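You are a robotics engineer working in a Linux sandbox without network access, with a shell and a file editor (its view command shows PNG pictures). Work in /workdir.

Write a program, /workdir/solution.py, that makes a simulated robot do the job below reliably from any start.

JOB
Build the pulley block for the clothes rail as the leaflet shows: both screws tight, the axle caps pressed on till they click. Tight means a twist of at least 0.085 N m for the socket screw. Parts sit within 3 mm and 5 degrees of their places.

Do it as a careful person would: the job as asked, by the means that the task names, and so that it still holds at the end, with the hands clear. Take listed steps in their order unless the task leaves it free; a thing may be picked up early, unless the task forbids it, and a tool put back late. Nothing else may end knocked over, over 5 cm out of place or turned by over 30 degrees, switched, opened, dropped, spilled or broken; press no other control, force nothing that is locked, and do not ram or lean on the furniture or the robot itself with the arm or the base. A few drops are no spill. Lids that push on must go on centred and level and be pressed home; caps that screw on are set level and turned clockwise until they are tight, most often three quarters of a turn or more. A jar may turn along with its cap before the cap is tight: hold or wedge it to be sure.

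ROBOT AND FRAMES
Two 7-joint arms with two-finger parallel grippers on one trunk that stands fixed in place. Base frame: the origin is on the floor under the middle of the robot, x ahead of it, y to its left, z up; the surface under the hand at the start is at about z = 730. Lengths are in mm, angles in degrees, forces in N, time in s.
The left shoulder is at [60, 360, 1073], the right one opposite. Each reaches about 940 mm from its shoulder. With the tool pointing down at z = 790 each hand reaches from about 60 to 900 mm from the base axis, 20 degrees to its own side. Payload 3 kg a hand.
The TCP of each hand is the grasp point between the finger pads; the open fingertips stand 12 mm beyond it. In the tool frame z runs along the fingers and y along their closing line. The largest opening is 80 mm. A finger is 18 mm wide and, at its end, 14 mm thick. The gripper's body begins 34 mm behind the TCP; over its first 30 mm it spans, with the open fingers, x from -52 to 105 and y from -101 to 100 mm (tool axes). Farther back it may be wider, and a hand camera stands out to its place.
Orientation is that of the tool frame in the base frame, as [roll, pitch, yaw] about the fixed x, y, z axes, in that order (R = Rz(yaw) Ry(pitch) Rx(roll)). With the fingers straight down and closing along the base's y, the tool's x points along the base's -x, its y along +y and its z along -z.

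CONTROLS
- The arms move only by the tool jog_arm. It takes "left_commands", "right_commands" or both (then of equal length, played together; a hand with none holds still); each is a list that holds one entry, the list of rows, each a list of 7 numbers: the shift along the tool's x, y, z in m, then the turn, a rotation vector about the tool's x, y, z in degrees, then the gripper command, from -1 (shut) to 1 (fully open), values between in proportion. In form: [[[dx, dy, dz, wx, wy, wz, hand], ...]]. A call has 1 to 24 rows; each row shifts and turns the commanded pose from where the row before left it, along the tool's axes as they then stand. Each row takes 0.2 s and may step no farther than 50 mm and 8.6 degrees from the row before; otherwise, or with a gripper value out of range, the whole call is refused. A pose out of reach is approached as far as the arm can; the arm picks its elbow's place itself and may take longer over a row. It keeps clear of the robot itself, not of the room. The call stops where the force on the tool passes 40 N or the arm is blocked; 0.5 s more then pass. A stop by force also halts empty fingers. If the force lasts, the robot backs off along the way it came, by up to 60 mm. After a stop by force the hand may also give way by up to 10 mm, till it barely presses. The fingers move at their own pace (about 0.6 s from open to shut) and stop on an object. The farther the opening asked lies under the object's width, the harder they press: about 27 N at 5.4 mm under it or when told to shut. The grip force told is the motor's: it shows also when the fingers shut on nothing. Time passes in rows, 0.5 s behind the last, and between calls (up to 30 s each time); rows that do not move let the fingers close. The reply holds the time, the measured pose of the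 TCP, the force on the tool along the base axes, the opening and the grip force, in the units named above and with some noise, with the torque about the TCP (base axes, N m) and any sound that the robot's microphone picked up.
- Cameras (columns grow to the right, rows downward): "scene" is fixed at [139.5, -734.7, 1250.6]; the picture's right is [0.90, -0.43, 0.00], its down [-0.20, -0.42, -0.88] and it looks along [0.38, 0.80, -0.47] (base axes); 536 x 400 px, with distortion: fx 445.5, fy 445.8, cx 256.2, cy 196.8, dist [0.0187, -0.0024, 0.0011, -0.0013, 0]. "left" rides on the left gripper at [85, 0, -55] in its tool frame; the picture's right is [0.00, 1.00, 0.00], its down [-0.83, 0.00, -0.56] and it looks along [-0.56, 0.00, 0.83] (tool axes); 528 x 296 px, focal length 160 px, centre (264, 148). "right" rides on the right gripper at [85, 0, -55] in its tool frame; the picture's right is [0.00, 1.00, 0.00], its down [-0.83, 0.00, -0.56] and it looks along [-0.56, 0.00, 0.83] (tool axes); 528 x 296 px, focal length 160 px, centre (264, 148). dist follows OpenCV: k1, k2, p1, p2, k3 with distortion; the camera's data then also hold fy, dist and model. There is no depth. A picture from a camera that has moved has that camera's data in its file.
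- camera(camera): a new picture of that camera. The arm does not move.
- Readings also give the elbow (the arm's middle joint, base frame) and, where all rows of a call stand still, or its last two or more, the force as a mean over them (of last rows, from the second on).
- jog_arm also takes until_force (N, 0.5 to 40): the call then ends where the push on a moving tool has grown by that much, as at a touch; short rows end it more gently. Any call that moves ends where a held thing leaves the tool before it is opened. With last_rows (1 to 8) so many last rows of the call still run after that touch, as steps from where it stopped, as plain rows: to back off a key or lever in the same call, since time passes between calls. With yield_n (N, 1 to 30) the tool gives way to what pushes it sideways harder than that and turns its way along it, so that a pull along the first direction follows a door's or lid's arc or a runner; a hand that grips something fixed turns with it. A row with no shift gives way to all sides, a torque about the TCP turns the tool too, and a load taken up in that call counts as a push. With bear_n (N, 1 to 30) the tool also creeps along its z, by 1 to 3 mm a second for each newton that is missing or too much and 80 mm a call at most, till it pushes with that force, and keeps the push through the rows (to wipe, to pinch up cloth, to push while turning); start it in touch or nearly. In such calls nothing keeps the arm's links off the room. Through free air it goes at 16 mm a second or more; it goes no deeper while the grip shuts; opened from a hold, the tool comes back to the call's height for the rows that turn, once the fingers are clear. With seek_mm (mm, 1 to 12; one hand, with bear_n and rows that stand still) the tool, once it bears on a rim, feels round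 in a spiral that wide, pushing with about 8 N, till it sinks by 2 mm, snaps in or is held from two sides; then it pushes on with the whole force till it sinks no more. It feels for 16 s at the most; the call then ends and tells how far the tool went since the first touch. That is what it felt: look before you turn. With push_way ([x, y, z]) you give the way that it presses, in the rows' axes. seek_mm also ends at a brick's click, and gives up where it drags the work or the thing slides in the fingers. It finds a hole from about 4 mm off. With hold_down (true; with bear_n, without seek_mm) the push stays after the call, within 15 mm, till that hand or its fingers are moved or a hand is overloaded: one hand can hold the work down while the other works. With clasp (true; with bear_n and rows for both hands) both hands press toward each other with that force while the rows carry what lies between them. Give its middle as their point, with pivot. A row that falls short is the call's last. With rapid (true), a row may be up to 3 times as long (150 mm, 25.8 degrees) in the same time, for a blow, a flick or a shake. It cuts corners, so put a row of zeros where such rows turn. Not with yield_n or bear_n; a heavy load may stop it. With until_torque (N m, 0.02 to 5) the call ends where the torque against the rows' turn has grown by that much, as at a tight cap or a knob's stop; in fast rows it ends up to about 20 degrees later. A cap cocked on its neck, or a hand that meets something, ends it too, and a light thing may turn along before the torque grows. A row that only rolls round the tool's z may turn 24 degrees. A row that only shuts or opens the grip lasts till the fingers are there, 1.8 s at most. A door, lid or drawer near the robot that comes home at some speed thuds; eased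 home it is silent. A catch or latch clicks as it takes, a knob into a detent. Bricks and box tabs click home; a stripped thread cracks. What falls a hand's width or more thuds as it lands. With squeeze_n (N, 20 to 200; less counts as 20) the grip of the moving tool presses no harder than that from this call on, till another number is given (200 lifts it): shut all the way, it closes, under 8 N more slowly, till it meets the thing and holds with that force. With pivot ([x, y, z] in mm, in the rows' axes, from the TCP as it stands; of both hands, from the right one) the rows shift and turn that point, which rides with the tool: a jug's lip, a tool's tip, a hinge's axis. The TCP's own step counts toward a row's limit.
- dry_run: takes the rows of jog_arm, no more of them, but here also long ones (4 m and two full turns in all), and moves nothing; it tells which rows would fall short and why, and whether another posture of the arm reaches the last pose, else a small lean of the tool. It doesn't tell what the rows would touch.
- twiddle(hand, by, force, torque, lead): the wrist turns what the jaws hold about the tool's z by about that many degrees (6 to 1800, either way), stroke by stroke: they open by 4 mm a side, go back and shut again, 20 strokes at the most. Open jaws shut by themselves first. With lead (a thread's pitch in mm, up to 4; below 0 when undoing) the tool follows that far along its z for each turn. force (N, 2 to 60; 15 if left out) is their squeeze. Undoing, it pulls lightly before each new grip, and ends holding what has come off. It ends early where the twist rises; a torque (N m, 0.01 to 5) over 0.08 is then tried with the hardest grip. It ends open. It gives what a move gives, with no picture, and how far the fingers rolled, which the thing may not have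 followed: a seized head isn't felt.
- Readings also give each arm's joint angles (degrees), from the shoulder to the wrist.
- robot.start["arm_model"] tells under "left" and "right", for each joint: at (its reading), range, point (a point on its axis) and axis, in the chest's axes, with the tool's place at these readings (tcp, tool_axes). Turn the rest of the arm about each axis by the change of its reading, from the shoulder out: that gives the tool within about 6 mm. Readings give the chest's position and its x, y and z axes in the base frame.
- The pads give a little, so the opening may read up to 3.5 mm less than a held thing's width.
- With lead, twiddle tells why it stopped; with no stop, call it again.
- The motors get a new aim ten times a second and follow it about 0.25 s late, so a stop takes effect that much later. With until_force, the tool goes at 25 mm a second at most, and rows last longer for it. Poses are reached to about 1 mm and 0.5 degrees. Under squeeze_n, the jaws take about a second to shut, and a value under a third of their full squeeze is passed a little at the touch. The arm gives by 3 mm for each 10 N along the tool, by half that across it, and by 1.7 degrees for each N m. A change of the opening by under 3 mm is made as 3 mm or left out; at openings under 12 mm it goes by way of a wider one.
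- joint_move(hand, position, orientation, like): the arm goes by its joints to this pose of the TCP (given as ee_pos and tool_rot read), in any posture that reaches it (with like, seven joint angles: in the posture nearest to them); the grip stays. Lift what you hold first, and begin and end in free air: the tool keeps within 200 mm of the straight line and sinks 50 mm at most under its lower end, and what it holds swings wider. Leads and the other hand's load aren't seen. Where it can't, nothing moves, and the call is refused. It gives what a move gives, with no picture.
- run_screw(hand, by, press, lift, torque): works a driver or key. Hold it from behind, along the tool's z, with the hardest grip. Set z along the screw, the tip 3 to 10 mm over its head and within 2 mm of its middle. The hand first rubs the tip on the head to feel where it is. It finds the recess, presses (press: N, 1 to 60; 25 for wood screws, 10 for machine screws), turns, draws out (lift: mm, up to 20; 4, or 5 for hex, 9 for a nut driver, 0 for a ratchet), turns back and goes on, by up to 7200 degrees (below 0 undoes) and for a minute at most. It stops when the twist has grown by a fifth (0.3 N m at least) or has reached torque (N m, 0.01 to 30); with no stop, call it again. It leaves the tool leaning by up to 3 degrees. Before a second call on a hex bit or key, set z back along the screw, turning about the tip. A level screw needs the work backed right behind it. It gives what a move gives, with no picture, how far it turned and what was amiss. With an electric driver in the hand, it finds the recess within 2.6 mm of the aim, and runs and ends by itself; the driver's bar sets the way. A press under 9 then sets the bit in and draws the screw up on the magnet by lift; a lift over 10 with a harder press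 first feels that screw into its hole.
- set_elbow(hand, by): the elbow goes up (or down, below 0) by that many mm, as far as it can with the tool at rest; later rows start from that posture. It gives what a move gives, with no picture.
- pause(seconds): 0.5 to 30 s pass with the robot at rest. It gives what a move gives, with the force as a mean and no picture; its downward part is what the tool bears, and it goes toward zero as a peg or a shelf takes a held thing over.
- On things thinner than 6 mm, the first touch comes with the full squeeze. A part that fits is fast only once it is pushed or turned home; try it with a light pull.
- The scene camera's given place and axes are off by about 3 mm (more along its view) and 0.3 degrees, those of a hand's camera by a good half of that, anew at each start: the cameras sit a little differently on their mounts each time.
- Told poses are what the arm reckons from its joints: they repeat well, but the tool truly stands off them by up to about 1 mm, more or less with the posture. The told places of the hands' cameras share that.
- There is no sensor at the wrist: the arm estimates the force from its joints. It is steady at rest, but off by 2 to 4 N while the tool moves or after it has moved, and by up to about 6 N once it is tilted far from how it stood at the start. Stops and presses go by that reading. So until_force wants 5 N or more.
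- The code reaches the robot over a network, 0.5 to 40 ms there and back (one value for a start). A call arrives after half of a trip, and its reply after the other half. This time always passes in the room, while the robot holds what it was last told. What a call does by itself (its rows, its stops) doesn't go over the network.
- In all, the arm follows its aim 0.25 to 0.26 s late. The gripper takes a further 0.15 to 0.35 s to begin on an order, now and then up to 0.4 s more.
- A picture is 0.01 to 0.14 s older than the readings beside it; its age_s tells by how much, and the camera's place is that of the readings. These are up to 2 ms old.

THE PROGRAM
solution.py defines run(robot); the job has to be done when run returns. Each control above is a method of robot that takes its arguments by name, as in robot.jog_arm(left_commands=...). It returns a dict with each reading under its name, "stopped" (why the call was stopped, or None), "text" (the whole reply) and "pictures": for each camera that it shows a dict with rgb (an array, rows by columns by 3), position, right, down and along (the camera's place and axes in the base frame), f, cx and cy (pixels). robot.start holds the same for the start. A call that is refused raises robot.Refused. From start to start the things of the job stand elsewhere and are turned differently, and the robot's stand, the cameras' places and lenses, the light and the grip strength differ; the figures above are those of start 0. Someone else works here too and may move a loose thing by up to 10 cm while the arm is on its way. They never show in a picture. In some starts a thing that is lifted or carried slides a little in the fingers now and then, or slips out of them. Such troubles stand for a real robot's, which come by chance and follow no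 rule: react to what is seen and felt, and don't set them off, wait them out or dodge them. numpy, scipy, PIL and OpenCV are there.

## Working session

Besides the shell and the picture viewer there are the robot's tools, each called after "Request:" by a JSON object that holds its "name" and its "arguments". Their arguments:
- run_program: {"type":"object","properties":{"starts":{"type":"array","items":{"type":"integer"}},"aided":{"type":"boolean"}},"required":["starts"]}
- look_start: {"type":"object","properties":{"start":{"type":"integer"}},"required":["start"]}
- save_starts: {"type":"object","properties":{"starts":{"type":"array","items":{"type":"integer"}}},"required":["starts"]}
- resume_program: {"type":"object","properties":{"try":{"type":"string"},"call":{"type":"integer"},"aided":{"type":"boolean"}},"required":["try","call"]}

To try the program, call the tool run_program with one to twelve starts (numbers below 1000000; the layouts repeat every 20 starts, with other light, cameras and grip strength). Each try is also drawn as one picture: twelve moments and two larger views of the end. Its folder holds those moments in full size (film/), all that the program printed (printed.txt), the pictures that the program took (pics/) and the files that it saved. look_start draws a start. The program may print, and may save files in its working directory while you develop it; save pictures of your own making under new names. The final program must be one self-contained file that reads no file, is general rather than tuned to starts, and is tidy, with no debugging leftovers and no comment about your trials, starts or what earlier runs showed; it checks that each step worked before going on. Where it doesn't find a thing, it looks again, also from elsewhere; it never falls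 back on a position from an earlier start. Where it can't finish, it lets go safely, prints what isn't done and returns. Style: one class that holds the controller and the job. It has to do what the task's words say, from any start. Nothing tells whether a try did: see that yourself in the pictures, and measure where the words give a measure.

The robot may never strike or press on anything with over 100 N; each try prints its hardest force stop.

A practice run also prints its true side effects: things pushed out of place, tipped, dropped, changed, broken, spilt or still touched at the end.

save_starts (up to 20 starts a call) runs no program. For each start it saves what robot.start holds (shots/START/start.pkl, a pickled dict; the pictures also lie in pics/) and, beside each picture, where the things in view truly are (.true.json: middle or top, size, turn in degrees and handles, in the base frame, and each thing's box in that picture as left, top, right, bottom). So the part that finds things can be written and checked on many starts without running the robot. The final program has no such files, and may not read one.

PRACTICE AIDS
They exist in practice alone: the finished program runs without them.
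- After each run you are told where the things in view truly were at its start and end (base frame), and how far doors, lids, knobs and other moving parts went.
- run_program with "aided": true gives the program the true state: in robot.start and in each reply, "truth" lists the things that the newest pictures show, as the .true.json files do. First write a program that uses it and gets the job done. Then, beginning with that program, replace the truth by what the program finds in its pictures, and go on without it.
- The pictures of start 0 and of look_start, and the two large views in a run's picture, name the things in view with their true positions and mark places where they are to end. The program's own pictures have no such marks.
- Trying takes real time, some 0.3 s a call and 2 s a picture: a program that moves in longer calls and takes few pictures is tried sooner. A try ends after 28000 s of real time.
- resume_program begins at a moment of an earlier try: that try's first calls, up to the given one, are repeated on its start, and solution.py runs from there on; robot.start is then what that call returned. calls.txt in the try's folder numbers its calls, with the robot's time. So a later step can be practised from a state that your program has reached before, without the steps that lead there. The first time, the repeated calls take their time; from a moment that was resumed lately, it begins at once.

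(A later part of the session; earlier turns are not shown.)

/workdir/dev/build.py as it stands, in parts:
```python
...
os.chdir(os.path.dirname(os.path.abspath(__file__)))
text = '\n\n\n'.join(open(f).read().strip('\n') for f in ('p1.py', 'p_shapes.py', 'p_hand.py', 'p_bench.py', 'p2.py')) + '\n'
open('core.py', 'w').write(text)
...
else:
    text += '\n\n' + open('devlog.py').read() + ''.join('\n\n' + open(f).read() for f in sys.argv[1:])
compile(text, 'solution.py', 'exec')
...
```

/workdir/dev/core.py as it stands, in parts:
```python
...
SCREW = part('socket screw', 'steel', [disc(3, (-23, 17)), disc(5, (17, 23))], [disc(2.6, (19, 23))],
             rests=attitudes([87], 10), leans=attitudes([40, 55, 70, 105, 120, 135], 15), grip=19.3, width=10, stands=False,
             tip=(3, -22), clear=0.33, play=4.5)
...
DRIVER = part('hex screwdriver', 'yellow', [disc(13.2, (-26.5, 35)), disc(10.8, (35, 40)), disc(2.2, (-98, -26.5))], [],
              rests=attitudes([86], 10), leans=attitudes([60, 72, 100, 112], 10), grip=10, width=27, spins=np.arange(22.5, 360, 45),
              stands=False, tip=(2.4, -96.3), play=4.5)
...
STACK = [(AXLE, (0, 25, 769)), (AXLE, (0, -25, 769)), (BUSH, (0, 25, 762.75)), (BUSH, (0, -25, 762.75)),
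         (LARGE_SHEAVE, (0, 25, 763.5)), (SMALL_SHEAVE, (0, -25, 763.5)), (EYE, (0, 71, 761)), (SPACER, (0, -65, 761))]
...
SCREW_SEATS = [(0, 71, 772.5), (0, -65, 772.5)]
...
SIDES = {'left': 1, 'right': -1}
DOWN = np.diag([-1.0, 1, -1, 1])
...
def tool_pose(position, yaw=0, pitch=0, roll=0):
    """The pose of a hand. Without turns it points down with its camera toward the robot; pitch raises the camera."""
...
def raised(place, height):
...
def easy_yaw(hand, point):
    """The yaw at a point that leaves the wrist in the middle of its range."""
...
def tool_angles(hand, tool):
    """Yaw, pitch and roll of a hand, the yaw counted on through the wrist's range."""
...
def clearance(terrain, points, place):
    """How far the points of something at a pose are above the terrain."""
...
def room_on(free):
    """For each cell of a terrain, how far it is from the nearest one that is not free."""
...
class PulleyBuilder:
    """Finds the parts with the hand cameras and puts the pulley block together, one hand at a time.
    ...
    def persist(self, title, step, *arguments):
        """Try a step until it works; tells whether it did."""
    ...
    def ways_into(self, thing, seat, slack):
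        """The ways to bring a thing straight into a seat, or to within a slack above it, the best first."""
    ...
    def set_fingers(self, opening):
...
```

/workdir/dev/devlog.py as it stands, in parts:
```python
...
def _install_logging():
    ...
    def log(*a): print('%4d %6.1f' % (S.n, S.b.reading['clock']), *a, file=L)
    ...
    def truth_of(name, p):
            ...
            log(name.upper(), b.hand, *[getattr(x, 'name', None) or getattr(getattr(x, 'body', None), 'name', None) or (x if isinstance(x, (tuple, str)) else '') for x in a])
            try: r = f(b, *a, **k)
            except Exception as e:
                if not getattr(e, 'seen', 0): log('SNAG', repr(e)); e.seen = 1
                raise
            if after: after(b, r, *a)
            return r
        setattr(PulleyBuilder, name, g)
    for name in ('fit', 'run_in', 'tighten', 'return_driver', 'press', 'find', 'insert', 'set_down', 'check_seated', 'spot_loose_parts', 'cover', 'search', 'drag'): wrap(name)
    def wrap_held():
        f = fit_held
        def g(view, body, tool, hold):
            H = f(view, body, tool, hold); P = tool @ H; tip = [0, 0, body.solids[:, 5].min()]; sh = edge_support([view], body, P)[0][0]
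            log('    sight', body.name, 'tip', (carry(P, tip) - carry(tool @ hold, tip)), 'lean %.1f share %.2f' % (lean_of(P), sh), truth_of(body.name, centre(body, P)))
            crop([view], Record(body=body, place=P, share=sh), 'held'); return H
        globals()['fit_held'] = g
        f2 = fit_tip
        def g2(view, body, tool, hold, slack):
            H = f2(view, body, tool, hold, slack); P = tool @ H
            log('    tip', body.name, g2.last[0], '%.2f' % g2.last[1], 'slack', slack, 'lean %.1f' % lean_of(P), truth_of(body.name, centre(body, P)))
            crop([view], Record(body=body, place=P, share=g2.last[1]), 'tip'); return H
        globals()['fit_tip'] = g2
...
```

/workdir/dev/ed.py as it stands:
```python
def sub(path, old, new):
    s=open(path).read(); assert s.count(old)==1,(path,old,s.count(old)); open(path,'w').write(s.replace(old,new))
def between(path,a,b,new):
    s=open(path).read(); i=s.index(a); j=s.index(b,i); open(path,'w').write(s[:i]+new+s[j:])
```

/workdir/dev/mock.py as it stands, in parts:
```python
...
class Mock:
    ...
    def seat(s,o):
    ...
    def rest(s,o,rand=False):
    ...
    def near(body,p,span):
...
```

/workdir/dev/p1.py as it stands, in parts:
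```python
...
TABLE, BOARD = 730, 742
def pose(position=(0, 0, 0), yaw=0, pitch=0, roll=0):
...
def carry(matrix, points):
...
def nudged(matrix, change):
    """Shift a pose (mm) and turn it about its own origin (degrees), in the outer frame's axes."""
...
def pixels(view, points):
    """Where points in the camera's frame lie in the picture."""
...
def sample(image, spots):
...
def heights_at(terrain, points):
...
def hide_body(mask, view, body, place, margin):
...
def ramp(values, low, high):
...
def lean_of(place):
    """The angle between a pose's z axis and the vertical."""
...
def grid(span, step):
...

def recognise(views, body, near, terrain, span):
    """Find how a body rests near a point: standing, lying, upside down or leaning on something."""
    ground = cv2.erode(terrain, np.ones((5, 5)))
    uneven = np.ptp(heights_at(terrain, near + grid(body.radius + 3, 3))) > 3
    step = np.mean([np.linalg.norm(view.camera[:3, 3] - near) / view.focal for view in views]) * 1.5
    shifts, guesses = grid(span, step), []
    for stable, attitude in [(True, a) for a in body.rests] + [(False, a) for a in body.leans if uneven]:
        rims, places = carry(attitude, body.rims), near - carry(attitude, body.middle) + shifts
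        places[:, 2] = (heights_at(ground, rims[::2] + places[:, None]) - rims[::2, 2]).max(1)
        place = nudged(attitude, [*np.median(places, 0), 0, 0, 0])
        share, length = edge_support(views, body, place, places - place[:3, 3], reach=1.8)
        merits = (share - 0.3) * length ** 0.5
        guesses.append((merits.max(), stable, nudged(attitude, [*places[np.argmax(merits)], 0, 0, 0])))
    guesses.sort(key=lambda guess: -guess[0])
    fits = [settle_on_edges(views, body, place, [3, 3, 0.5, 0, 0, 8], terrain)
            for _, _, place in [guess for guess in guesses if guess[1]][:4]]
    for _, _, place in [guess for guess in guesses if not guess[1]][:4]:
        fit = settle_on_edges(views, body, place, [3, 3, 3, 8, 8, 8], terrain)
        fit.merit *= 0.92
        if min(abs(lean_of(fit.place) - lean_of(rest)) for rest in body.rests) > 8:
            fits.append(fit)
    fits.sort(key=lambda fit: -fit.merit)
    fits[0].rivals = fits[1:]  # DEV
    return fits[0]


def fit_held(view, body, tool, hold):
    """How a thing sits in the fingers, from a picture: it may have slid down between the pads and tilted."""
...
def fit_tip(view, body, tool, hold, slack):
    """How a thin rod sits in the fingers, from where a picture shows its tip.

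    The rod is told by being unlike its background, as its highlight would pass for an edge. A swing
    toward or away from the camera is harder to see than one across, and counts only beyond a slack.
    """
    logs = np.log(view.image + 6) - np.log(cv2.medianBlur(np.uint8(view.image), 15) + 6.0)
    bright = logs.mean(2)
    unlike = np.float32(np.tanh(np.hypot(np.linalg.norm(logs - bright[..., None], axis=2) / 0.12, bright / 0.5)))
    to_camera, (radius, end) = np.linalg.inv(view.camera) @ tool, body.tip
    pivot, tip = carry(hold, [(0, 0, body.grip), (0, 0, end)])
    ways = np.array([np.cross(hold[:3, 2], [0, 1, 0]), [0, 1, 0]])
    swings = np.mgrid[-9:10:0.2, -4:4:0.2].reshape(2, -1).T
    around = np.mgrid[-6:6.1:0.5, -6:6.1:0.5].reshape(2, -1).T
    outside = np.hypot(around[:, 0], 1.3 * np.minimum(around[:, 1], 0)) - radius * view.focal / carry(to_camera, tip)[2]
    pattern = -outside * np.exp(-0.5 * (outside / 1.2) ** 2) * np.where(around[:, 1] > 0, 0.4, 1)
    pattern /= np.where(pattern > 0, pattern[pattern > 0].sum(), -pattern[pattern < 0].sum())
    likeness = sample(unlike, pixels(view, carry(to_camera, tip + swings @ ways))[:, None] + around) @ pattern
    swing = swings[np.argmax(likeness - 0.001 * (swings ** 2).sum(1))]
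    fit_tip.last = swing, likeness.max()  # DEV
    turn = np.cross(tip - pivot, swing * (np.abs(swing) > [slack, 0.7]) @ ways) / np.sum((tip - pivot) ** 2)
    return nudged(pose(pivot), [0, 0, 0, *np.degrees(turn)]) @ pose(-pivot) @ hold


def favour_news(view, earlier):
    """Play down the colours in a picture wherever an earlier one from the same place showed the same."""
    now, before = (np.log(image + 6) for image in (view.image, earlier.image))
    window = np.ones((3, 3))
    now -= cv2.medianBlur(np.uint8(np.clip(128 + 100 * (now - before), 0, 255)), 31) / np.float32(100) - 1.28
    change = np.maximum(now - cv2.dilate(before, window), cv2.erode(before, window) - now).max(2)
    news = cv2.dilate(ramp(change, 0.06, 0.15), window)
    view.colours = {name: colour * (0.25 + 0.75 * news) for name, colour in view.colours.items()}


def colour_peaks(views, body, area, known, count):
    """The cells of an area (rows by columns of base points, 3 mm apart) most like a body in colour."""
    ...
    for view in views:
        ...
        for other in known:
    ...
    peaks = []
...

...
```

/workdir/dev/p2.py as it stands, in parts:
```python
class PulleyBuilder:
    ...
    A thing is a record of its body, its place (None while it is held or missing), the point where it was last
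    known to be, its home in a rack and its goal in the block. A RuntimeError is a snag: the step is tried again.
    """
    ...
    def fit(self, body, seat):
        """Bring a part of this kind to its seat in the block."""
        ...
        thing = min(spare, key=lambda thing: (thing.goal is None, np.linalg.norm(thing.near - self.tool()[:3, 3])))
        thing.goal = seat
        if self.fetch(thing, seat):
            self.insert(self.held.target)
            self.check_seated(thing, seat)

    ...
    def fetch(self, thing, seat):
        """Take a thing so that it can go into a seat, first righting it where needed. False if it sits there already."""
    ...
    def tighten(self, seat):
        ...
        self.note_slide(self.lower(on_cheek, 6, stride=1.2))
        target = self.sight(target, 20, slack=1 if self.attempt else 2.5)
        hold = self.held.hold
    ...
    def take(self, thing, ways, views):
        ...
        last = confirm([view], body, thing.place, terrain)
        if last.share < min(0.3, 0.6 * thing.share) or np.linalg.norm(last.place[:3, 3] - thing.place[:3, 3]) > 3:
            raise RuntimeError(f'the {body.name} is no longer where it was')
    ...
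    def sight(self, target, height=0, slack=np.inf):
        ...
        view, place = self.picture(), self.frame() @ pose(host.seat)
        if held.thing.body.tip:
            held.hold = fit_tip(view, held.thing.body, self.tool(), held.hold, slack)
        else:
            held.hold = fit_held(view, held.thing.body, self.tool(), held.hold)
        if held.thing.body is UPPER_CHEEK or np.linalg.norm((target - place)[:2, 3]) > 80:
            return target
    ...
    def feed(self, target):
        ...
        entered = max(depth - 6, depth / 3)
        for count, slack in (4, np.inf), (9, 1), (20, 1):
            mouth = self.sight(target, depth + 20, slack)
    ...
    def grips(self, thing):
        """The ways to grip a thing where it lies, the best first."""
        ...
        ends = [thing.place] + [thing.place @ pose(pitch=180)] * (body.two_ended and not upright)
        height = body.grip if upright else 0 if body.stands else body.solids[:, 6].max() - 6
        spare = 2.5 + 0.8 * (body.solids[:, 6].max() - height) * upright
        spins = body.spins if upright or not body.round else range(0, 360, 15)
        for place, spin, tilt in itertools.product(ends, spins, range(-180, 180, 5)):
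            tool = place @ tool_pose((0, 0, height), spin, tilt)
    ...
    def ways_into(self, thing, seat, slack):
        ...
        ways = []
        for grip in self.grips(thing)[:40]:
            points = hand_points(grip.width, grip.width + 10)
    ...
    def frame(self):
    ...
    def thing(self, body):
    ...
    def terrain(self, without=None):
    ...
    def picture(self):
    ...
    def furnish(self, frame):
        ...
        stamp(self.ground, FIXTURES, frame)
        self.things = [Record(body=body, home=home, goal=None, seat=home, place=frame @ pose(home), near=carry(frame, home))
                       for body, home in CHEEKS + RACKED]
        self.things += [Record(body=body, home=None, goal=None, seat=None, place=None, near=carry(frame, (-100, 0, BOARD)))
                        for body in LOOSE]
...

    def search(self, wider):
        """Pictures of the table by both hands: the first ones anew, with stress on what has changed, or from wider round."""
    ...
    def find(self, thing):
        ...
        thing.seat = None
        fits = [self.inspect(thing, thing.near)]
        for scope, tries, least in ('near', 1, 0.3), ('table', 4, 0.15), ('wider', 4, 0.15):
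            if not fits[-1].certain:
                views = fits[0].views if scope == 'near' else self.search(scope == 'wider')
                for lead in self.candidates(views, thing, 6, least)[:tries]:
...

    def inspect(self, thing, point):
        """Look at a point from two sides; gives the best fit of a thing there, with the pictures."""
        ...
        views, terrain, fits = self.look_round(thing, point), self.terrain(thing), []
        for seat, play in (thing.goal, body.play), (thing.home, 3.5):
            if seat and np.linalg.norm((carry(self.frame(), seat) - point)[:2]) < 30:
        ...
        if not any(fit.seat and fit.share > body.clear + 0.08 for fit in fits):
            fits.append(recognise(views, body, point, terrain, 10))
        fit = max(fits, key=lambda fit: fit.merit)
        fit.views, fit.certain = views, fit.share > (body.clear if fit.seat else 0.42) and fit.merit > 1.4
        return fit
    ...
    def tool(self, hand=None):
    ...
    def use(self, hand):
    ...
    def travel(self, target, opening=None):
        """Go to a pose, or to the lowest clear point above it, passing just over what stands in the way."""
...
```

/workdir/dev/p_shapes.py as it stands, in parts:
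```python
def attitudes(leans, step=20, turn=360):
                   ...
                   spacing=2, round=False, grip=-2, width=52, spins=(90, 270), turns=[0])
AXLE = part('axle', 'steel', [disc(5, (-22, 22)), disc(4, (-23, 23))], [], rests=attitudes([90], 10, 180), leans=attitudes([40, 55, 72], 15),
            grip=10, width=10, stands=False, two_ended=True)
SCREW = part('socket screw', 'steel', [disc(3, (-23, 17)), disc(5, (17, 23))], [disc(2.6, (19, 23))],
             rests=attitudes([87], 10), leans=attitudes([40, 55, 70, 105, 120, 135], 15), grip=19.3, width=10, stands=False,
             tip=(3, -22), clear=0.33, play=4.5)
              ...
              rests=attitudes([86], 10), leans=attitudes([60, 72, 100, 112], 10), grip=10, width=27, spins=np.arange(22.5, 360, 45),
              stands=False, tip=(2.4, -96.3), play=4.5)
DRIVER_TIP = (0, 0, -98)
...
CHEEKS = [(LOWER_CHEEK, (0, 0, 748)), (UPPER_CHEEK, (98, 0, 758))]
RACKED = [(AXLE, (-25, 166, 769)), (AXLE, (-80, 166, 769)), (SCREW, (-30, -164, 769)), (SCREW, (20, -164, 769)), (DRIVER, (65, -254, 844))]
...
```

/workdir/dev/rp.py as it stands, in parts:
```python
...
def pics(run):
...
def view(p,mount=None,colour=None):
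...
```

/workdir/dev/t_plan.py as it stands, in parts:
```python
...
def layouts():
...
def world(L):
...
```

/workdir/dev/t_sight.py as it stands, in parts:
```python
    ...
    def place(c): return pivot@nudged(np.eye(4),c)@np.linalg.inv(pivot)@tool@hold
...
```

```bash
cd /workdir/dev; cp p1.py p1_v3.py; cp p2.py p2_v3.py; cat > /tmp/e1.py <<'E'
from ed import *
between('p1.py', 'def favour_news(view, earlier):', 'def colour_peaks(', '''def news_in(view, earlier):
    """How much each pixel of a picture differs from an earlier one that was taken from about the same place."""
    rows, columns = np.indices(view.clear.shape)
    rays = np.dstack([(np.dstack([columns, rows]) - view.centre) / view.focal, np.ones(rows.shape)])
    spots = pixels(earlier, carry(np.linalg.inv(earlier.camera) @ view.camera, 230 * rays))
    now, before, window = np.log(view.image + 6), np.log(sample(earlier.image, spots) + 6), np.ones((3, 3))
    now -= cv2.medianBlur(np.uint8(np.clip(128 + 100 * (now - before), 0, 255)), 41) / np.float32(100) - 1.28
    change = np.maximum(now - cv2.dilate(before, window), cv2.erode(before, window) - now).max(2)
    return ramp(change, 0.04, 0.14) * view.clear * sample(earlier.clear, spots)


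def favour_news(view, earlier):
    """Play down the colours in a picture wherever an earlier one showed the same."""
    news = cv2.dilate(news_in(view, earlier), np.ones((3, 3)))
    view.colours = {name: colour * (0.25 + 0.75 * news) for name, colour in view.colours.items()}


def trace_rod(views, earlier, near, terrain, chance):
    """The middle and the axis of a short rod that some pictures show and earlier ones do not, by a random search."""
    news = [cv2.GaussianBlur(news_in(*pair), (0, 0), 1.2) for pair in zip(views, earlier)]
    ground = cv2.erode(terrain, np.ones((3, 3)))

    def votes(points):
        return sum(sample(change, pixels(view, carry(np.linalg.inv(view.camera), points))) for view, change in zip(views, news))

    cells = np.stack([near + grid(260, 3)] * 3)
    cells[..., 2] = heights_at(ground, cells) + [[4], [13], [23]]
    cells = cells.reshape(-1, 3)[np.argsort(-votes(cells).ravel())[:150]]
    rods = np.hstack([cells.repeat(150, 0), chance.normal(size=(22500, 3))])
    for scatter in 4, 3, 2, 1.5, 1, 0.6, 0.3, 0:
        rods[:, 3:] /= np.linalg.norm(rods[:, 3:], axis=1, keepdims=True)
        axes = rods[:, None, :3] + rods[:, None, 3:] * np.linspace(-22, 22, 15)[:, None]
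        gaps = (axes[..., 2] - heights_at(ground, axes)).min(1) - 1 - 4 * np.hypot(rods[:, 3], rods[:, 4])
        scores = votes(axes).mean(1) - 0.1 * np.maximum(np.abs(gaps) - 1.5, 0)
        rods = rods[np.argsort(-scores)[:150]].repeat(30, 0)
        rods += scatter * chance.normal(size=rods.shape) * [1, 1, 1, 0.05, 0.05, 0.05]
    trace_rod.last = news, scores.max()  # DEV
    return rods[0, :3], rods[0, 3:]


''')
sub('p1.py', '''def recognise(views, body, near, terrain, span):
    """Find how a body rests near a point: standing, lying, upside down or leaning on something."""
''', '''def recognise(views, body, near, terrain, span, axis=None):
    """Find how a body rests near a point: standing, lying, upside down or leaning on something. Its axis may be known."""
    rests, leans = body.rests, body.leans
    if axis is not None:
        along = pose(yaw=np.degrees(np.arctan2(axis[1], axis[0])), pitch=np.degrees(np.arccos(axis[2])))
        rests, leans = [rest for rest in rests if abs(rest[:3, 2] @ axis) > 0.97], [along, along @ pose(pitch=180)]
''')
sub('p1.py', "[(True, a) for a in body.rests] + [(False, a) for a in body.leans if uneven]", "[(True, a) for a in rests] + [(False, a) for a in leans if uneven or not rests]")
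sub('p1.py', "if min(abs(lean_of(fit.place) - lean_of(rest)) for rest in body.rests) > 8:", "if all(abs(lean_of(fit.place) - lean_of(rest)) > 8 for rest in rests):")
sub('p1.py', "toward or away from the camera is harder to see than one across, and counts only beyond a slack.", "toward or away from the camera is harder to see than one across, and counts only beyond a slack angle.")
sub('p1.py', """    turn = np.cross(tip - pivot, swing * (np.abs(swing) > [slack, 0.7]) @ ways) / np.sum((tip - pivot) ** 2)
    return nudged(pose(pivot), [0, 0, 0, *np.degrees(turn)]) @ pose(-pivot) @ hold""",
"""    angles = np.degrees(swing / (body.grip - end))
    turn = np.cross(angles * (np.abs(angles) > [slack, 0.95]) @ ways, hold[:3, 2])
    return nudged(pose(pivot), [0, 0, 0, *turn]) @ pose(-pivot) @ hold""")
sub('p_shapes.py', "rests=attitudes([90], 10, 180), leans=attitudes([40, 55, 72], 15),\n            grip=10, width=10, stands=False, two_ended=True)",
    "rests=attitudes([0, 90], 10, 180), leans=attitudes([40, 55, 72], 15),\n            grip=10, width=10, stands=False, two_ended=True)")
sub('p_shapes.py', "rests=attitudes([87], 10)", "rests=attitudes([0, 87, 180], 10)")
sub('p_shapes.py', "tip=(2.4, -96.3), play=4.5)", "tip=(2.4, -96.3), play=8)")

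sub('p2.py', """        thing.goal = seat
        if self.fetch(thing, seat):""", """        thing.goal = seat
        if body.colour == 'steel' and not thing.overview:
            thing.overview = self.overlook(thing)
        if self.fetch(thing, seat):""")
sub('p2.py', "known to be, its home in a rack and its goal in the block. A RuntimeError", "known to be, its home in a rack and its goal in the block. A RuntimeError")
sub('p2.py', """        self.things = [Record(body=body, home=home, goal=None, seat=home, place=frame @ pose(home), near=carry(frame, home))
                       for body, home in CHEEKS + RACKED]
""", """        self.things = [Record(body=body, home=home, goal=None, seat=home, place=frame @ pose(home), near=carry(frame, home), overview=None)
                       for body, home in CHEEKS + RACKED]
""")
sub('p2.py', "near=carry(frame, (-100, 0, BOARD)))", "near=carry(frame, (-100, 0, BOARD)), overview=None)")
sub('p2.py', "    def search(self, wider):", '''    def overlook(self, thing):
        """Pictures from four sides of the ground between a rod's home and its goal, by which to tell later where it fell."""
        self.use('left' if thing.home[1] > 0 else 'right')
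        middle, views = carry(self.frame(), np.add(thing.home, thing.goal) / 2), []
        for turn in np.array([120, 40, -40, -120]) * SIDES[self.hand]:
            self.travel(tool_pose([*middle[:2], 875], easy_yaw(self.hand, middle) + turn) @ pose((30, 0, 0)), 24)
            views.append(self.picture())
            hide_body(views[-1].clear, views[-1], thing.body, self.frame() @ pose(thing.home), 2)
        return views

    def search(self, wider):''')
sub('p2.py', """        fits = [self.inspect(thing, thing.near)]
        for scope""", """        fits = [self.inspect(thing, thing.near)]
        if thing.overview and not (fits[0].certain and fits[0].seat):
            fits.append(self.inspect(thing, *trace_rod(self.overlook(thing), thing.overview, thing.near, self.terrain(thing), self.chance)))
        for scope""")
sub('p2.py', "    def inspect(self, thing, point):", "    def inspect(self, thing, point, axis=None):")
sub('p2.py', "fits.append(recognise(views, body, point, terrain, 10))", "fits.append(recognise(views, body, point, terrain, 10 if axis is None else 4, axis))")
sub('p2.py', "for seat, play in (thing.goal, body.play), (thing.home, 3.5):", "for seat, play in (thing.goal, body.play), (thing.home, max(body.play, 3.5)):")
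sub('p2.py', "fit.share > (body.clear if fit.seat else 0.42) and fit.merit > 1.4", "fit.share > (body.clear if fit.seat else 0.42) and fit.merit > 1.4 or axis is not None and fit.share > 0.33")
sub('p2.py', "slack=1 if self.attempt else 2.5)", "slack=0.6 if self.attempt else 1.4)")
sub('p2.py', "(4, np.inf), (9, 1), (20, 1):", "(4, np.inf), (9, 1.4), (20, 1.4):")
sub('p2.py', "np.linalg.norm(last.place[:3, 3] - thing.place[:3, 3]) > 3:", "np.linalg.norm(last.place[:3, 3] - thing.place[:3, 3]) > body.play + 1:")
sub('p2.py', """        if held.thing.body.tip:
            held.hold = fit_tip(view, held.thing.body, self.tool(), held.hold, slack)
        else:
            held.hold = fit_held(view, held.thing.body, self.tool(), held.hold)
""", """        in_profile = abs(held.hold[2, 2]) > 0.7
        if in_profile and held.thing.body.tip:
            held.hold = fit_tip(view, held.thing.body, self.tool(), held.hold, slack)
        elif in_profile:
            held.hold = fit_held(view, held.thing.body, self.tool(), held.hold)
""")
sub('p2.py', """        height = body.grip if upright else 0 if body.stands else body.solids[:, 6].max() - 6
        spare = 2.5 + 0.8 * (body.solids[:, 6].max() - height) * upright
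""", """        top = body.solids[:, 6].max()
        heights = [body.grip] if upright else [0] if body.stands else [0, min(top - 4, 19)]
        spare = 2.5 + 0.8 * (top - body.grip) * upright
""")
sub('p2.py', "for place, spin, tilt in itertools.product(ends, spins, range(-180, 180, 5)):", "for place, height, spin, tilt in itertools.product(ends, heights, spins, range(-180, 180, 5)):")
sub('p2.py', "for grip in self.grips(thing)[:40]:", "for grip in self.grips(thing)[:40 if lean_of(thing.place) < 5 else None]:")
E
PYTHONPATH=. python3 /tmp/e1.py && sed -i 's/\[0, min(top - 4, 19)\]/[0, 19]/' p2.py && python3 build.py
cat > t_trace.py <<'E'
from rp import *
import vt,sys
run,n='019_start128',49
P=pics(run); ns=sorted(P); after=[k for k in ns if k>n][:3]
V=[view(P[k]) for k in after]
E=[view(min((q for q in P.values() if q['n']<40 and q['hand']==P[k]['hand']),key=lambda q:np.linalg.norm(q['tool']-P[k]['tool'])),P[k]['mount'],P[k]['colour']) for k in after]
p=P[after[0]]
for v in V: hide_body(v.clear,v,AXLE,p['frame']@pose((-25,166,769)),2)
t=time.time(); print(trace_rod(V,E,carry(p['frame'],(0,80,760)),terrain(p),np.random.default_rng(0)),trace_rod.last[1],time.time()-t)
print([(t['centre'],t['tilt']) for t in p['truth'] if t['name']=='axle'])
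E
python3 t_trace.py
```

```text
1429 lines
(array([515.1,  68.7, 775.9]), array([ 0. , -0.1,  1. ])) 2.1655349731445312 0.2609403133392334
[([445.0, 165.0, 769.0], 0), ([517.0, 67.0, 773.0], 0)]
```

```bash
cd /workdir/dev; cat > /tmp/e2.py <<'E'
from ed import *
sub('devlog.py', "    wrap_held()\n", """    wrap_held()
    def wrap_trace():
        f = trace_rod
        def g(*a):
            p, ax = f(*a); log('    trace', p, 'lean %.0f yaw %.0f score %.2f' % (np.degrees(np.arccos(abs(ax[2]))), np.degrees(np.arctan2(ax[1], ax[0])), g.last[1]), truth_of('axle', p), truth_of('socket screw', p)); return p, ax
        globals()['trace_rod'] = g
    wrap_trace()
""")
sub('devlog.py', "'search', 'drag')", "'search', 'drag', 'overlook')")
E
PYTHONPATH=. python3 /tmp/e2.py
cat > x_rods.py <<'E'
def MAIN(b):
    global LIMIT
    rng = np.random.default_rng(int(b.robot.start['pictures']['scene']['rgb'].sum()))
    plan, jog, out = [], b.jog, []
    def drop(rows, **options):
        name = b.held and b.held.thing.body.name
        if name in plan and not options and len(rows) > 2 and np.abs(np.array(rows)[:, :2]).sum() > 40:
            plan.remove(name); k = int(rng.integers(0, min(len(rows), 21))); held = b.held
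            b.log('DROP', name, k, len(rows))
            rows = [list(r) for r in rows[:k + 3]]
            for r in rows[k:]: r[6] = min(80, held.width + 16)
            b.held = None; jog(rows); jog([[0] * 6 + [min(80, held.width + 16)]]); 
            b.opening[b.hand] = min(80, held.width + 16)
            held.thing.near = carry(b.tool() @ held.hold, held.thing.body.middle)
            held.thing.near[2] = heights_at(b.terrain(), held.thing.near) + 8
            raise RuntimeError(f'DRILL the {name} slipped')
        return jog(rows, **options)
    b.jog = drop
    global print
    print = lambda *a: None
    def step(title, *a, drops=None):
        global LIMIT
        t = b.reading['clock']; LIMIT = t + 330; ok = False
        if drops: plan.append(drops)
        try: ok = b.persist(title, *a)
        except TimeoutError: b.log('TIMEOUT')
        except Exception: b.log(_tb.format_exc())
        if drops or not ok: out.append('%s:%s(%d s, %d)' % (title, 'ok' if ok else 'FAIL', b.reading['clock'] - t, b.attempt))
        LIMIT = b.reading['clock'] + 100
        if not ok and b.held:
            held, b.held = b.held, None
            b.travel(tool_pose((330, 400 * SIDES[b.hand], 800))); b.set_fingers(60)
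        return ok
    PulleyBuilder.ATTEMPTS = 6
    step('prepare', b.prepare)
    a, s = rng.integers(0, 2, 2)
    for k in 0, 1: step('axle', b.fit, *STACK[k], drops='axle' if k == a else None)
    for k in 6, 7: step('part', b.fit, *STACK[k])
    if step('cover', b.cover):
        for k in range(s + 1):
            if step('screw', b.fit, SCREW, SCREW_SEATS[k], drops='socket screw' if k == s else None) and k < s: step('run', b.run_in, SCREW_SEATS[k])
    def carry_driver():
        driver = b.thing(DRIVER)
        if not b.held: b.fetch(driver, driver.home)
        b.travel(raised(pose(carry(b.frame(), (0, -65, 888))), 5) @ np.linalg.inv(pose(b.held.hold[:3, 3])) @ DOWN * 0 + tool_pose(carry(b.frame(), (0, -65, 905)), easy_yaw(b.hand, carry(b.frame(), (0, -65, 905))) + 70))
    if step('driver', carry_driver, drops='hex screwdriver'): step('return', b.return_driver)
    __import__('builtins').print(*out)
E
python3 build.py x_rods.py; sed -n 1,200p mock.py | head -90
```

```text
1484 lines
"""Crude kinematic stand-in to exercise the job logic."""
import core,sys
from t_plan import *
class Mock:
    Refused=ValueError
    def __init__(s,L,slip=0,seed=0):
        w=world(L); s.F=w.frame(); s.ground=w.ground; s.obj=[Record(body=t.body,place=t.place.copy()) for t in w.things]
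        s.T={h:tool_pose((480,250*SIDES[h],1000)) for h in SIDES}; s.w={h:80 for h in SIDES}; s.held=s.drag=None; s.t=0; s.tw=0; s.rng=np.random.default_rng(seed); s.slip=slip; s.pics=0
        s.start=s.read(None)
    def read(s,stop,text=''):
        r=dict(stopped=stop,text=text,clock=s.t)
        for h in SIDES: r.update({h+'_ee_pos':s.T[h][:3,3],h+'_tool_rot':Rotation.from_matrix(s.T[h][:3,:3]).as_euler('xyz',degrees=True),h+'_width':s.w[h],h+'_moment':[0,0,s.tw]})
        return r
    def dry_run(s,**k): return dict(text='every row is in reach')
    def ter(s,o):
        t=s.ground.copy()
        for p in s.obj:
            if p is not o: stamp(t,p.body,p.place)
        return t
    def seat(s,o):
        for b,p in STACK+[(UPPER_CHEEK,COVER_SEAT)]+CHEEKS+RACKED+[(SCREW,q) for q in SCREW_SEATS]+[(CAP,q) for q in CAP_SEATS]:
            q=carry(s.F,p)
            if b is o.body and np.linalg.norm((q-o.place[:3,3])[:2])<2 and (lean_of(o.place)<5 or b.two_ended and lean_of(o.place)>175): return q
    def rest(s,o,rand=False):
        q=None if rand else s.seat(o)
        if q is not None: o.place=pose(q,np.degrees(np.arctan2(o.place[1,0],o.place[0,0]))); return
        if rand: a=o.body.rests[s.rng.integers(len(o.body.rests))]; o.place=nudged(a,[*(o.place[:3,3]+s.rng.normal(0,12,3)),0,0,0])
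        else:
            z=o.place[:3,2]; l=min({round(lean_of(a)) for a in o.body.rests},key=lambda l:abs(l-lean_of(o.place)))
            o.place=pose(o.place[:3,3],np.degrees(np.arctan2(z[1],z[0]) if l%180 else np.arctan2(-o.place[0,1],o.place[1,1])),l)
        o.place=raised(o.place,-clearance(s.ter(o),o.body.rims,o.place))
    def jog_arm(s,until_force=None,bear_n=None,seek_mm=None,push_way=None,**k):
        (key,(rows,)),=k.items(); h=key.split('_')[0]; assert 1<=len(rows)<=24; s.t+=.5; text=''
        for r in rows:
            r=np.array(r); s.t+=.2; pure=not r[3:5].any()
            assert np.linalg.norm(r[:3])<=.05 and np.linalg.norm(r[3:6])<=(24.001 if pure else 8.6) and -1<=r[6]<=1,r
            s.T[h]=s.T[h]@nudged(np.eye(4),[*r[:3]*1000,*r[3:6]]); op=(r[6]+1)*40; T=s.T[h]
            if s.held:
                o=s.held; o.place=T@o.hold; q=s.seat(o)
                if op>s.w[h]: s.held=None; s.w[h]=op; s.rest(o)
                elif until_force and q is not None and o.place[2,3]<q[2]: s.T[h]=raised(T,q[2]-o.place[2,3]); return s.read('force')
                elif not until_force and not bear_n and np.linalg.norm(r[:2])>.005 and s.rng.random()<s.slip:
                    s.held=None; s.w[h]=0; s.rest(o,True); print('   DROP',o.body.name,o.place[:3,3],round(lean_of(o.place))); return s.read('left')
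                s.tw=s.tw+.02 if bear_n else 0
            else:
                ys=np.arange(-s.w[h]/2,s.w[h]/2,.25); P=np.array([[x,y,z] for x in (-4,0,4) for z in range(-4,12) for y in ys]); new=op
                if op<s.w[h]:
                  for o in s.obj:
                    ins=distance(o.body,carry(np.linalg.inv(o.place)@T,P))<0
                    if ins.any():
                        new=np.ptp(P[ins,1]); 
                        if not (o.body is SCREW and T[2,3]<798.6 and s.seat(o) is not None and s.seat(o)[2]>770): s.held=o; o.hold=np.linalg.inv(T)@o.place
                if new==0 and until_force==15 and s.drag is not None: s.drag.place=nudged(s.drag.place,[*(T[:3,:3]@r[:3]*1000)[:2],0,0,0,0]); s.drag.place=raised(s.drag.place,-clearance(s.ter(s.drag),s.drag.body.rims,s.drag.place))
                elif new==0 and until_force==6:
                  P=carry(T,[[x,y,12] for x in range(-9,10) for y in range(-14,15)])
                  for o in s.obj:
                    if s.seat(o) is None and (distance(o.body,carry(np.linalg.inv(o.place),P))<0).any(): s.drag=o; print('   touch',o.body.name); s.w[h]=0; return s.read('force')
                s.w[h]=new
                if until_force and new==0 and 797<T[2,3]<802 and s.seat(Record(body=SCREW,place=pose(T[:3,3]))) is not None: return s.read('force')
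                if until_force and until_force>15: return s.read('force','heard: snap')
        return s.read(None)
def attach(m):
    def near(body,p,span):
        c=[o for o in m.obj if o.body is body and np.linalg.norm((carry(o.place,body.middle)-p)[:2])<span]
        return c[0] if c else None
    def F(body,place,ok): return Record(body=body,place=place.copy(),middle=carry(place,body.middle),share=.7*ok,merit=6*ok,seat=None,level=True)
    def confirm(views,body,place,terrain,span=3):
        o=near(body,carry(place,body.middle),4); ok=o is not None and abs(lean_of(o.place)-lean_of(place))<6 and abs(o.place[2,3]-place[2,3])<7
        return F(body,nudged(place,[*(o.place-place)[:3,3],0,0,0]) if ok else place,ok)
    def recognise(views,body,p,terrain,span):
        o=near(body,p,span*1.3); return F(body,o.place if o else pose(p),o is not None)
    core.confirm,core.recognise=confirm,recognise; core.fit_held=core.fit_tip=lambda v,b,t,h,*a:h; core.hide_body=lambda *a:0; core.favour_news=lambda *a:0; core.settle_on_edges=lambda v,b,p,*a:F(b,p,1)
    class B(PulleyBuilder):
        def picture(s): m.pics+=1; return Record(clear=0,tool=s.tool())
        def find_bench(s): s.frames={h:m.F for h in SIDES}; s.furnish(m.F)
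        def calibrate(s): s.first_views[s.hand]=s.survey(s.SURVEY)
        def candidates(s,views,thing,count,least):
            body=thing.body
            return [F(body,o.place,1) for o in m.obj if o.body is body and all(t.place is None or np.linalg.norm(t.place[:3,3]-o.place[:3,3])>12 for t in s.things if t.body is body and t is not thing)]
    return B(m)
if __name__=='__main__':
    Ls=layouts(); slip=float(sys.argv[1])
    for k in map(int,sys.argv[2:]):
        m=Mock(Ls[k%20],slip,k); t=time.time(); print('==',k); attach(m).build(); print('   robot %.0fs pics %d cpu %.0f'%(m.t,m.pics,time.time()-t),flush=True)
```

```bash
cd /workdir/dev; cat t_plan.py | head -20; cat > t_lie.py <<'E'
from t_plan import *
import time
Ls=layouts(); rng=np.random.default_rng(1)
for body,hand in (AXLE,'left'),(SCREW,'right'),(DRIVER,'right'):
    out=[]
    for k in range(10):
        b=world(Ls[k]); b.hand=hand; b.attempt=0; t=b.thing(body)
        t.place=None; ter=b.terrain(); room=room_on(ter==BOARD)
        while 1:
            p=carry(b.frame(),(rng.uniform(-120,60),SIDES[hand]*rng.uniform(0,200),0))
            if heights_at(room,p)>body.radius*.6+15: break
        a=pose(p,rng.uniform(0,360),{AXLE.name:90,SCREW.name:87}.get(body.name,86)); t.place=raised(a,-clearance(ter,body.rims,a)); t.near=t.place[:3,3]
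        t0=time.time(); W=b.ways_into(t,t.home,8)
        out.append('%d:%s'%(len(W),'%.0f/%.0f/%.0f r%.0f h%.0f'%(tool_angles(hand,W[0].tool)[1],*tool_angles(hand,W[0].target@np.linalg.inv(W[0].hold))[1:],W[0].target[2,3]-t.home[2],np.linalg.inv(W[0].hold)[2,3]) if W else ''))
    print(body.name,' | '.join(out),'%.1fs'%(time.time()-t0))
E
python3 t_lie.py
```

```text
from rp import *
import re,sys,ast
def layouts():
    out={}
    for l in open('../layouts.txt'):
        if l.startswith('---'): k=int(l.split()[1]); out[k]=[]
        elif l.strip():
            m=re.match(r'\s*([a-z ]+) (\[.*?\]) (\[.*?\]) (\S+) (\S+)',l); out[k].append((m[1],np.array(ast.literal_eval(m[2])),float(m[4]),float(m[5])))
    return out
class R:
    Refused=ValueError
    start={h+k:v for h in SIDES for k,v in (('_ee_pos',[400,300*SIDES[h],1000]),('_tool_rot',[180,0,180]),('_width',80))}
def world(L):
    b=PulleyBuilder(R()); b.attempt=0; c=[t for t in L if t[0]=='lower cheek'][0][1]; F=pose((c[0],c[1]-2,0)); b.frames={h:F for h in SIDES}; b.furnish(F)
    for n,c,yaw,tilt in L:
        th=next((t for t in b.things if t.body.name==n and t.place is None),None)
        if th:
            c=c.copy()
            if n=='hanging eye': c[:2]+=16.25*np.array([np.cos(np.radians(yaw)),np.sin(np.radians(yaw))])
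            h=-th.body.solids[:,5].min()
Still running in the background as job /tmp/bash_jobs.1000/3cdffd15fecd (pid 6616).
```

```bash
kill -- -$(cat /tmp/bash_jobs.1000/3cdffd15fecd/pid); cd /workdir/dev; sed -i 's/room_on(ter==BOARD)/room_on(ter==BOARD); n=0/; s/body.radius\*.6+15: break/min(body.radius*.6+15,50)-(n:=n+.05): break/' t_lie.py; timeout 300 python3 -u t_lie.py
```

```text
axle 0: | 0: | 37:50/-40/0 r0 h22 | 18:-30/60/0 r0 h19 | 39:-25/65/0 r0 h18 | 0: | 12:-20/70/-0 r7 h17 | 2:50/-40/-0 r0 h22 | 6:-20/70/0 r5 h17 | 4:-20/70/-0 r5 h17 0.3s
socket screw 20:-22/65/-0 r0 h18 | 0: | 9:47/-40/-0 r0 h22 | 0: | 0: | 31:-22/65/-0 r0 h18 | 0: | 35:47/-40/-0 r0 h22 | 7:47/-40/-0 r0 h22 | 0: 0.1s
hex screwdriver 316:-21/65/0 r0 h18 | 447:56/-30/0 r0 h23 | 519:-36/50/-0 r0 h1 | 189:51/-35/-0 r0 h4 | 287:-31/55/0 r0 h20 | 296:56/-30/-0 r0 h23 | 57:56/-30/0 r0 h23 | 200:-16/70/0 r0 h18 | 439:-36/50/0 r0 h1 | 220:51/-35/0 r0 h4 0.4s
```

```bash
cd /workdir/dev; python3 - <<'E'
from ed import *
sub('mock.py',"def recognise(views,body,p,terrain,span):","def recognise(views,body,p,terrain,span,axis=None):")
sub('mock.py',"    core.confirm,core.recognise=confirm,recognise;","""    def trace(v,e,p,*a):
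        o=min((o for o in m.obj if o.body.colour=='steel' and m.seat(o) is None),key=lambda o:np.linalg.norm(o.place[:3,3]-p),default=m.obj[0]); return o.place[:3,3],o.place[:3,2]
    core.trace_rod=trace
    core.confirm,core.recognise=confirm,recognise;""")
E
(timeout 500 python3 mock.py 0.03 1 2 3 > /tmp/m1.txt 2>&1 &  timeout 500 python3 mock.py 0.03 4 5 6 > /tmp/m2.txt 2>&1; wait); cat /tmp/m1.txt /tmp/m2.txt | cut -c1-130
```

```text
== 1
   DROP axle [428.2  92.5 746.9] 90
Trying to fit the axle: the axle slipped from the fingers
   DROP large sheave [478.3  12.2 816.9] 90
Trying to fit the large sheave: the large sheave slipped from the fingers
   DROP large sheave [400.7  -4.4 767. ] 90
Trying to fit the large sheave: the large sheave slipped from the fingers
   DROP small sheave [507.8 243.3 762. ] 90
Trying to fit the small sheave: the small sheave slipped from the fingers
   DROP hex screwdriver [489.6 -72.9 792.2] 86
Trying to tighten a screw: the hex screwdriver slipped from the fingers
   DROP hex screwdriver [487.4 -76.9 794.7] 86
Trying to tighten a screw: the hex screwdriver slipped from the fingers
   DROP hex screwdriver [ 509.4 -154.3  777. ] 86
Trying to tighten a screw: the hex screwdriver slipped from the fingers
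   DROP hex screwdriver [480.9 -89.4 794.2] 86
Trying to tighten a screw: the hex screwdriver slipped from the fingers
   DROP hex screwdriver [ 517.5 -178.4  772.5] 86
Trying to tighten a screw: the hex screwdriver slipped from the fingers
   DROP hex screwdriver [ 529.6 -247.6  757. ] 86
Trying to tighten a screw: the hex screwdriver slipped from the fingers
   touch hex screwdriver
   touch hex screwdriver
   DROP hex screwdriver [ 483.9 -111.7  757. ] 86
Trying to tighten a screw: the hex screwdriver slipped from the fingers
   touch hex screwdriver
   DROP hex screwdriver [ 488.3 -121.   757. ] 86
Trying to tighten a screw: the hex screwdriver slipped from the fingers
   touch hex screwdriver
The pulley block is built.
   robot 1145s pics 194 cpu 27
== 2
   DROP hanging eye [385.2 -86.4 757. ] 90
Trying to fit the hanging eye: the hanging eye slipped from the fingers
   DROP hanging eye [ 358.8 -124.5  757. ] 90
Trying to fit the hanging eye: the hanging eye slipped from the fingers
   DROP hanging eye [459.4   2.3 786. ] 90
Trying to fit the hanging eye: the hanging eye slipped from the fingers
   DROP spacer [ 481.  -127.2  763.8] 90
Trying to fit the spacer: the spacer slipped from the fingers
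   touch spacer
   DROP socket screw [ 469.3 -186.3  766. ] 87
Trying to insert a screw: the socket screw slipped from the fingers
   DROP hex screwdriver [476.8  28.9 794.7] 86
Trying to tighten a screw: the hex screwdriver slipped from the fingers
   DROP hex screwdriver [ 530.4 -309.9  804.5] 86
Trying to put the screwdriver back: the hex screwdriver slipped from the fingers
The pulley block is built.
   robot 904s pics 156 cpu 21
== 3
   DROP flanged bush [392.  144.9 752. ] 104
Trying to fit the flanged bush: the flanged bush slipped from the fingers
   DROP socket screw [448.1 -85.4 746.1] 87
Trying to insert a screw: the socket screw slipped from the fingers
   touch socket screw
Trying to insert a screw: the socket screw does not come to stand upright
Trying to insert a screw: the socket screw does not come to stand upright
   DROP axle cap [493.9 -68.8 751.2] 90
Trying to set an axle cap on: the axle cap slipped from the fingers
   touch axle cap
   touch axle cap
Trying to set an axle cap on: the axle cap does not come to stand upright
Trying to set an axle cap on: the axle cap does not come to stand upright
   DROP axle cap [570.4 -89.  751.2] 90
Trying to set an axle cap on: the axle cap slipped from the fingers
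   touch axle cap
Trying to set an axle cap on: the axle cap does not come to stand upright
Trying to set an axle cap on: the axle cap does not come to stand upright
   DROP axle cap [594.6 -87.8 751.2] 90
Trying to set an axle cap on: the axle cap slipped from the fingers
   touch axle cap
   touch axle cap
   touch axle cap
   touch axle cap
   touch axle cap
Trying to set an axle cap on: the axle cap does not come to stand upright
   touch axle cap
   touch axle cap
   touch axle cap
   touch axle cap
   touch axle cap
Trying to set an axle cap on: the axle cap does not come to stand upright
   touch axle cap
   touch axle cap
   touch axle cap
   touch axle cap
   touch axle cap
Trying to set an axle cap on: the axle cap does not come to stand upright
Not done: set an axle cap on; press an axle cap home; set an axle cap on; press an axle cap home
   robot 1647s pics 286 cpu 38
== 4
   DROP socket screw [ 574.9 -169.   788.1] 87
Trying to insert a screw: the socket screw slipped from the fingers
   DROP axle cap [ 492.5 -165.1  751.2] 90
Trying to set an axle cap on: the axle cap slipped from the fingers
   DROP axle cap [ 502.4 -179.9  751.2] 90
Trying to set an axle cap on: the axle cap slipped from the fingers
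The pulley block is built.
   robot 726s pics 123 cpu 16
== 5
   DROP flanged bush [541.2 257.3 752. ] 104
Trying to fit the flanged bush: the flanged bush slipped from the fingers
   DROP flanged bush [597.2  61.1 764. ] 104
Trying to fit the flanged bush: the flanged bush slipped from the fingers
   touch flanged bush
   touch flanged bush
   DROP hanging eye [604.7 -56.6 765. ] 0
Trying to fit the hanging eye: the hanging eye slipped from the fingers
   DROP spacer [528.7 132.6 751.8] 90
Trying to fit the spacer: the spacer slipped from the fingers
   DROP upper cheek [683.   59.4 797. ] 0
Trying to fit the upper cheek: the upper cheek slipped from the fingers
   DROP hex screwdriver [ 693.  -134.6  757. ] 86
Trying to tighten a screw: the hex screwdriver slipped from the fingers
   DROP hex screwdriver [689.6 -43.6 770.9] 86
Trying to tighten a screw: the hex screwdriver slipped from the fingers
   DROP hex screwdriver [601.1 -47.8 796.4] 86
Trying to tighten a screw: the hex screwdriver slipped from the fingers
   DROP hex screwdriver [631.  119.4 799. ] 86
Trying to tighten a screw: the hex screwdriver slipped from the fingers
   DROP hex screwdriver [623.2  81.8 799. ] 86
Trying to tighten a screw: the hex screwdriver slipped from the fingers
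   DROP hex screwdriver [619.7  39.9 802.2] 86
Trying to tighten a screw: the hex screwdriver slipped from the fingers
   DROP hex screwdriver [ 658.2 -133.   777. ] 86
Trying to tighten a screw: the hex screwdriver slipped from the fingers
   DROP hex screwdriver [ 706.9 -181.8  757. ] 86
Trying to tighten a screw: the hex screwdriver slipped from the fingers
   touch hex screwdriver
The pulley block is built.
   robot 1100s pics 187 cpu 27
== 6
   DROP axle [488.2  42.2 758.9] 90
Trying to fit the axle: the axle slipped from the fingers
   DROP flanged bush [499.2  40.2 762.8] 180
Trying to fit the flanged bush: the flanged bush slipped from the fingers
   DROP socket screw [523.2 -15.2 788.1] 87
Trying to insert a screw: the socket screw slipped from the fingers
The pulley block is built.
   robot 869s pics 158 cpu 20
```

```bash
cd /workdir; python3 dev/build.py x_rods.py
```

```text
1484 lines
```

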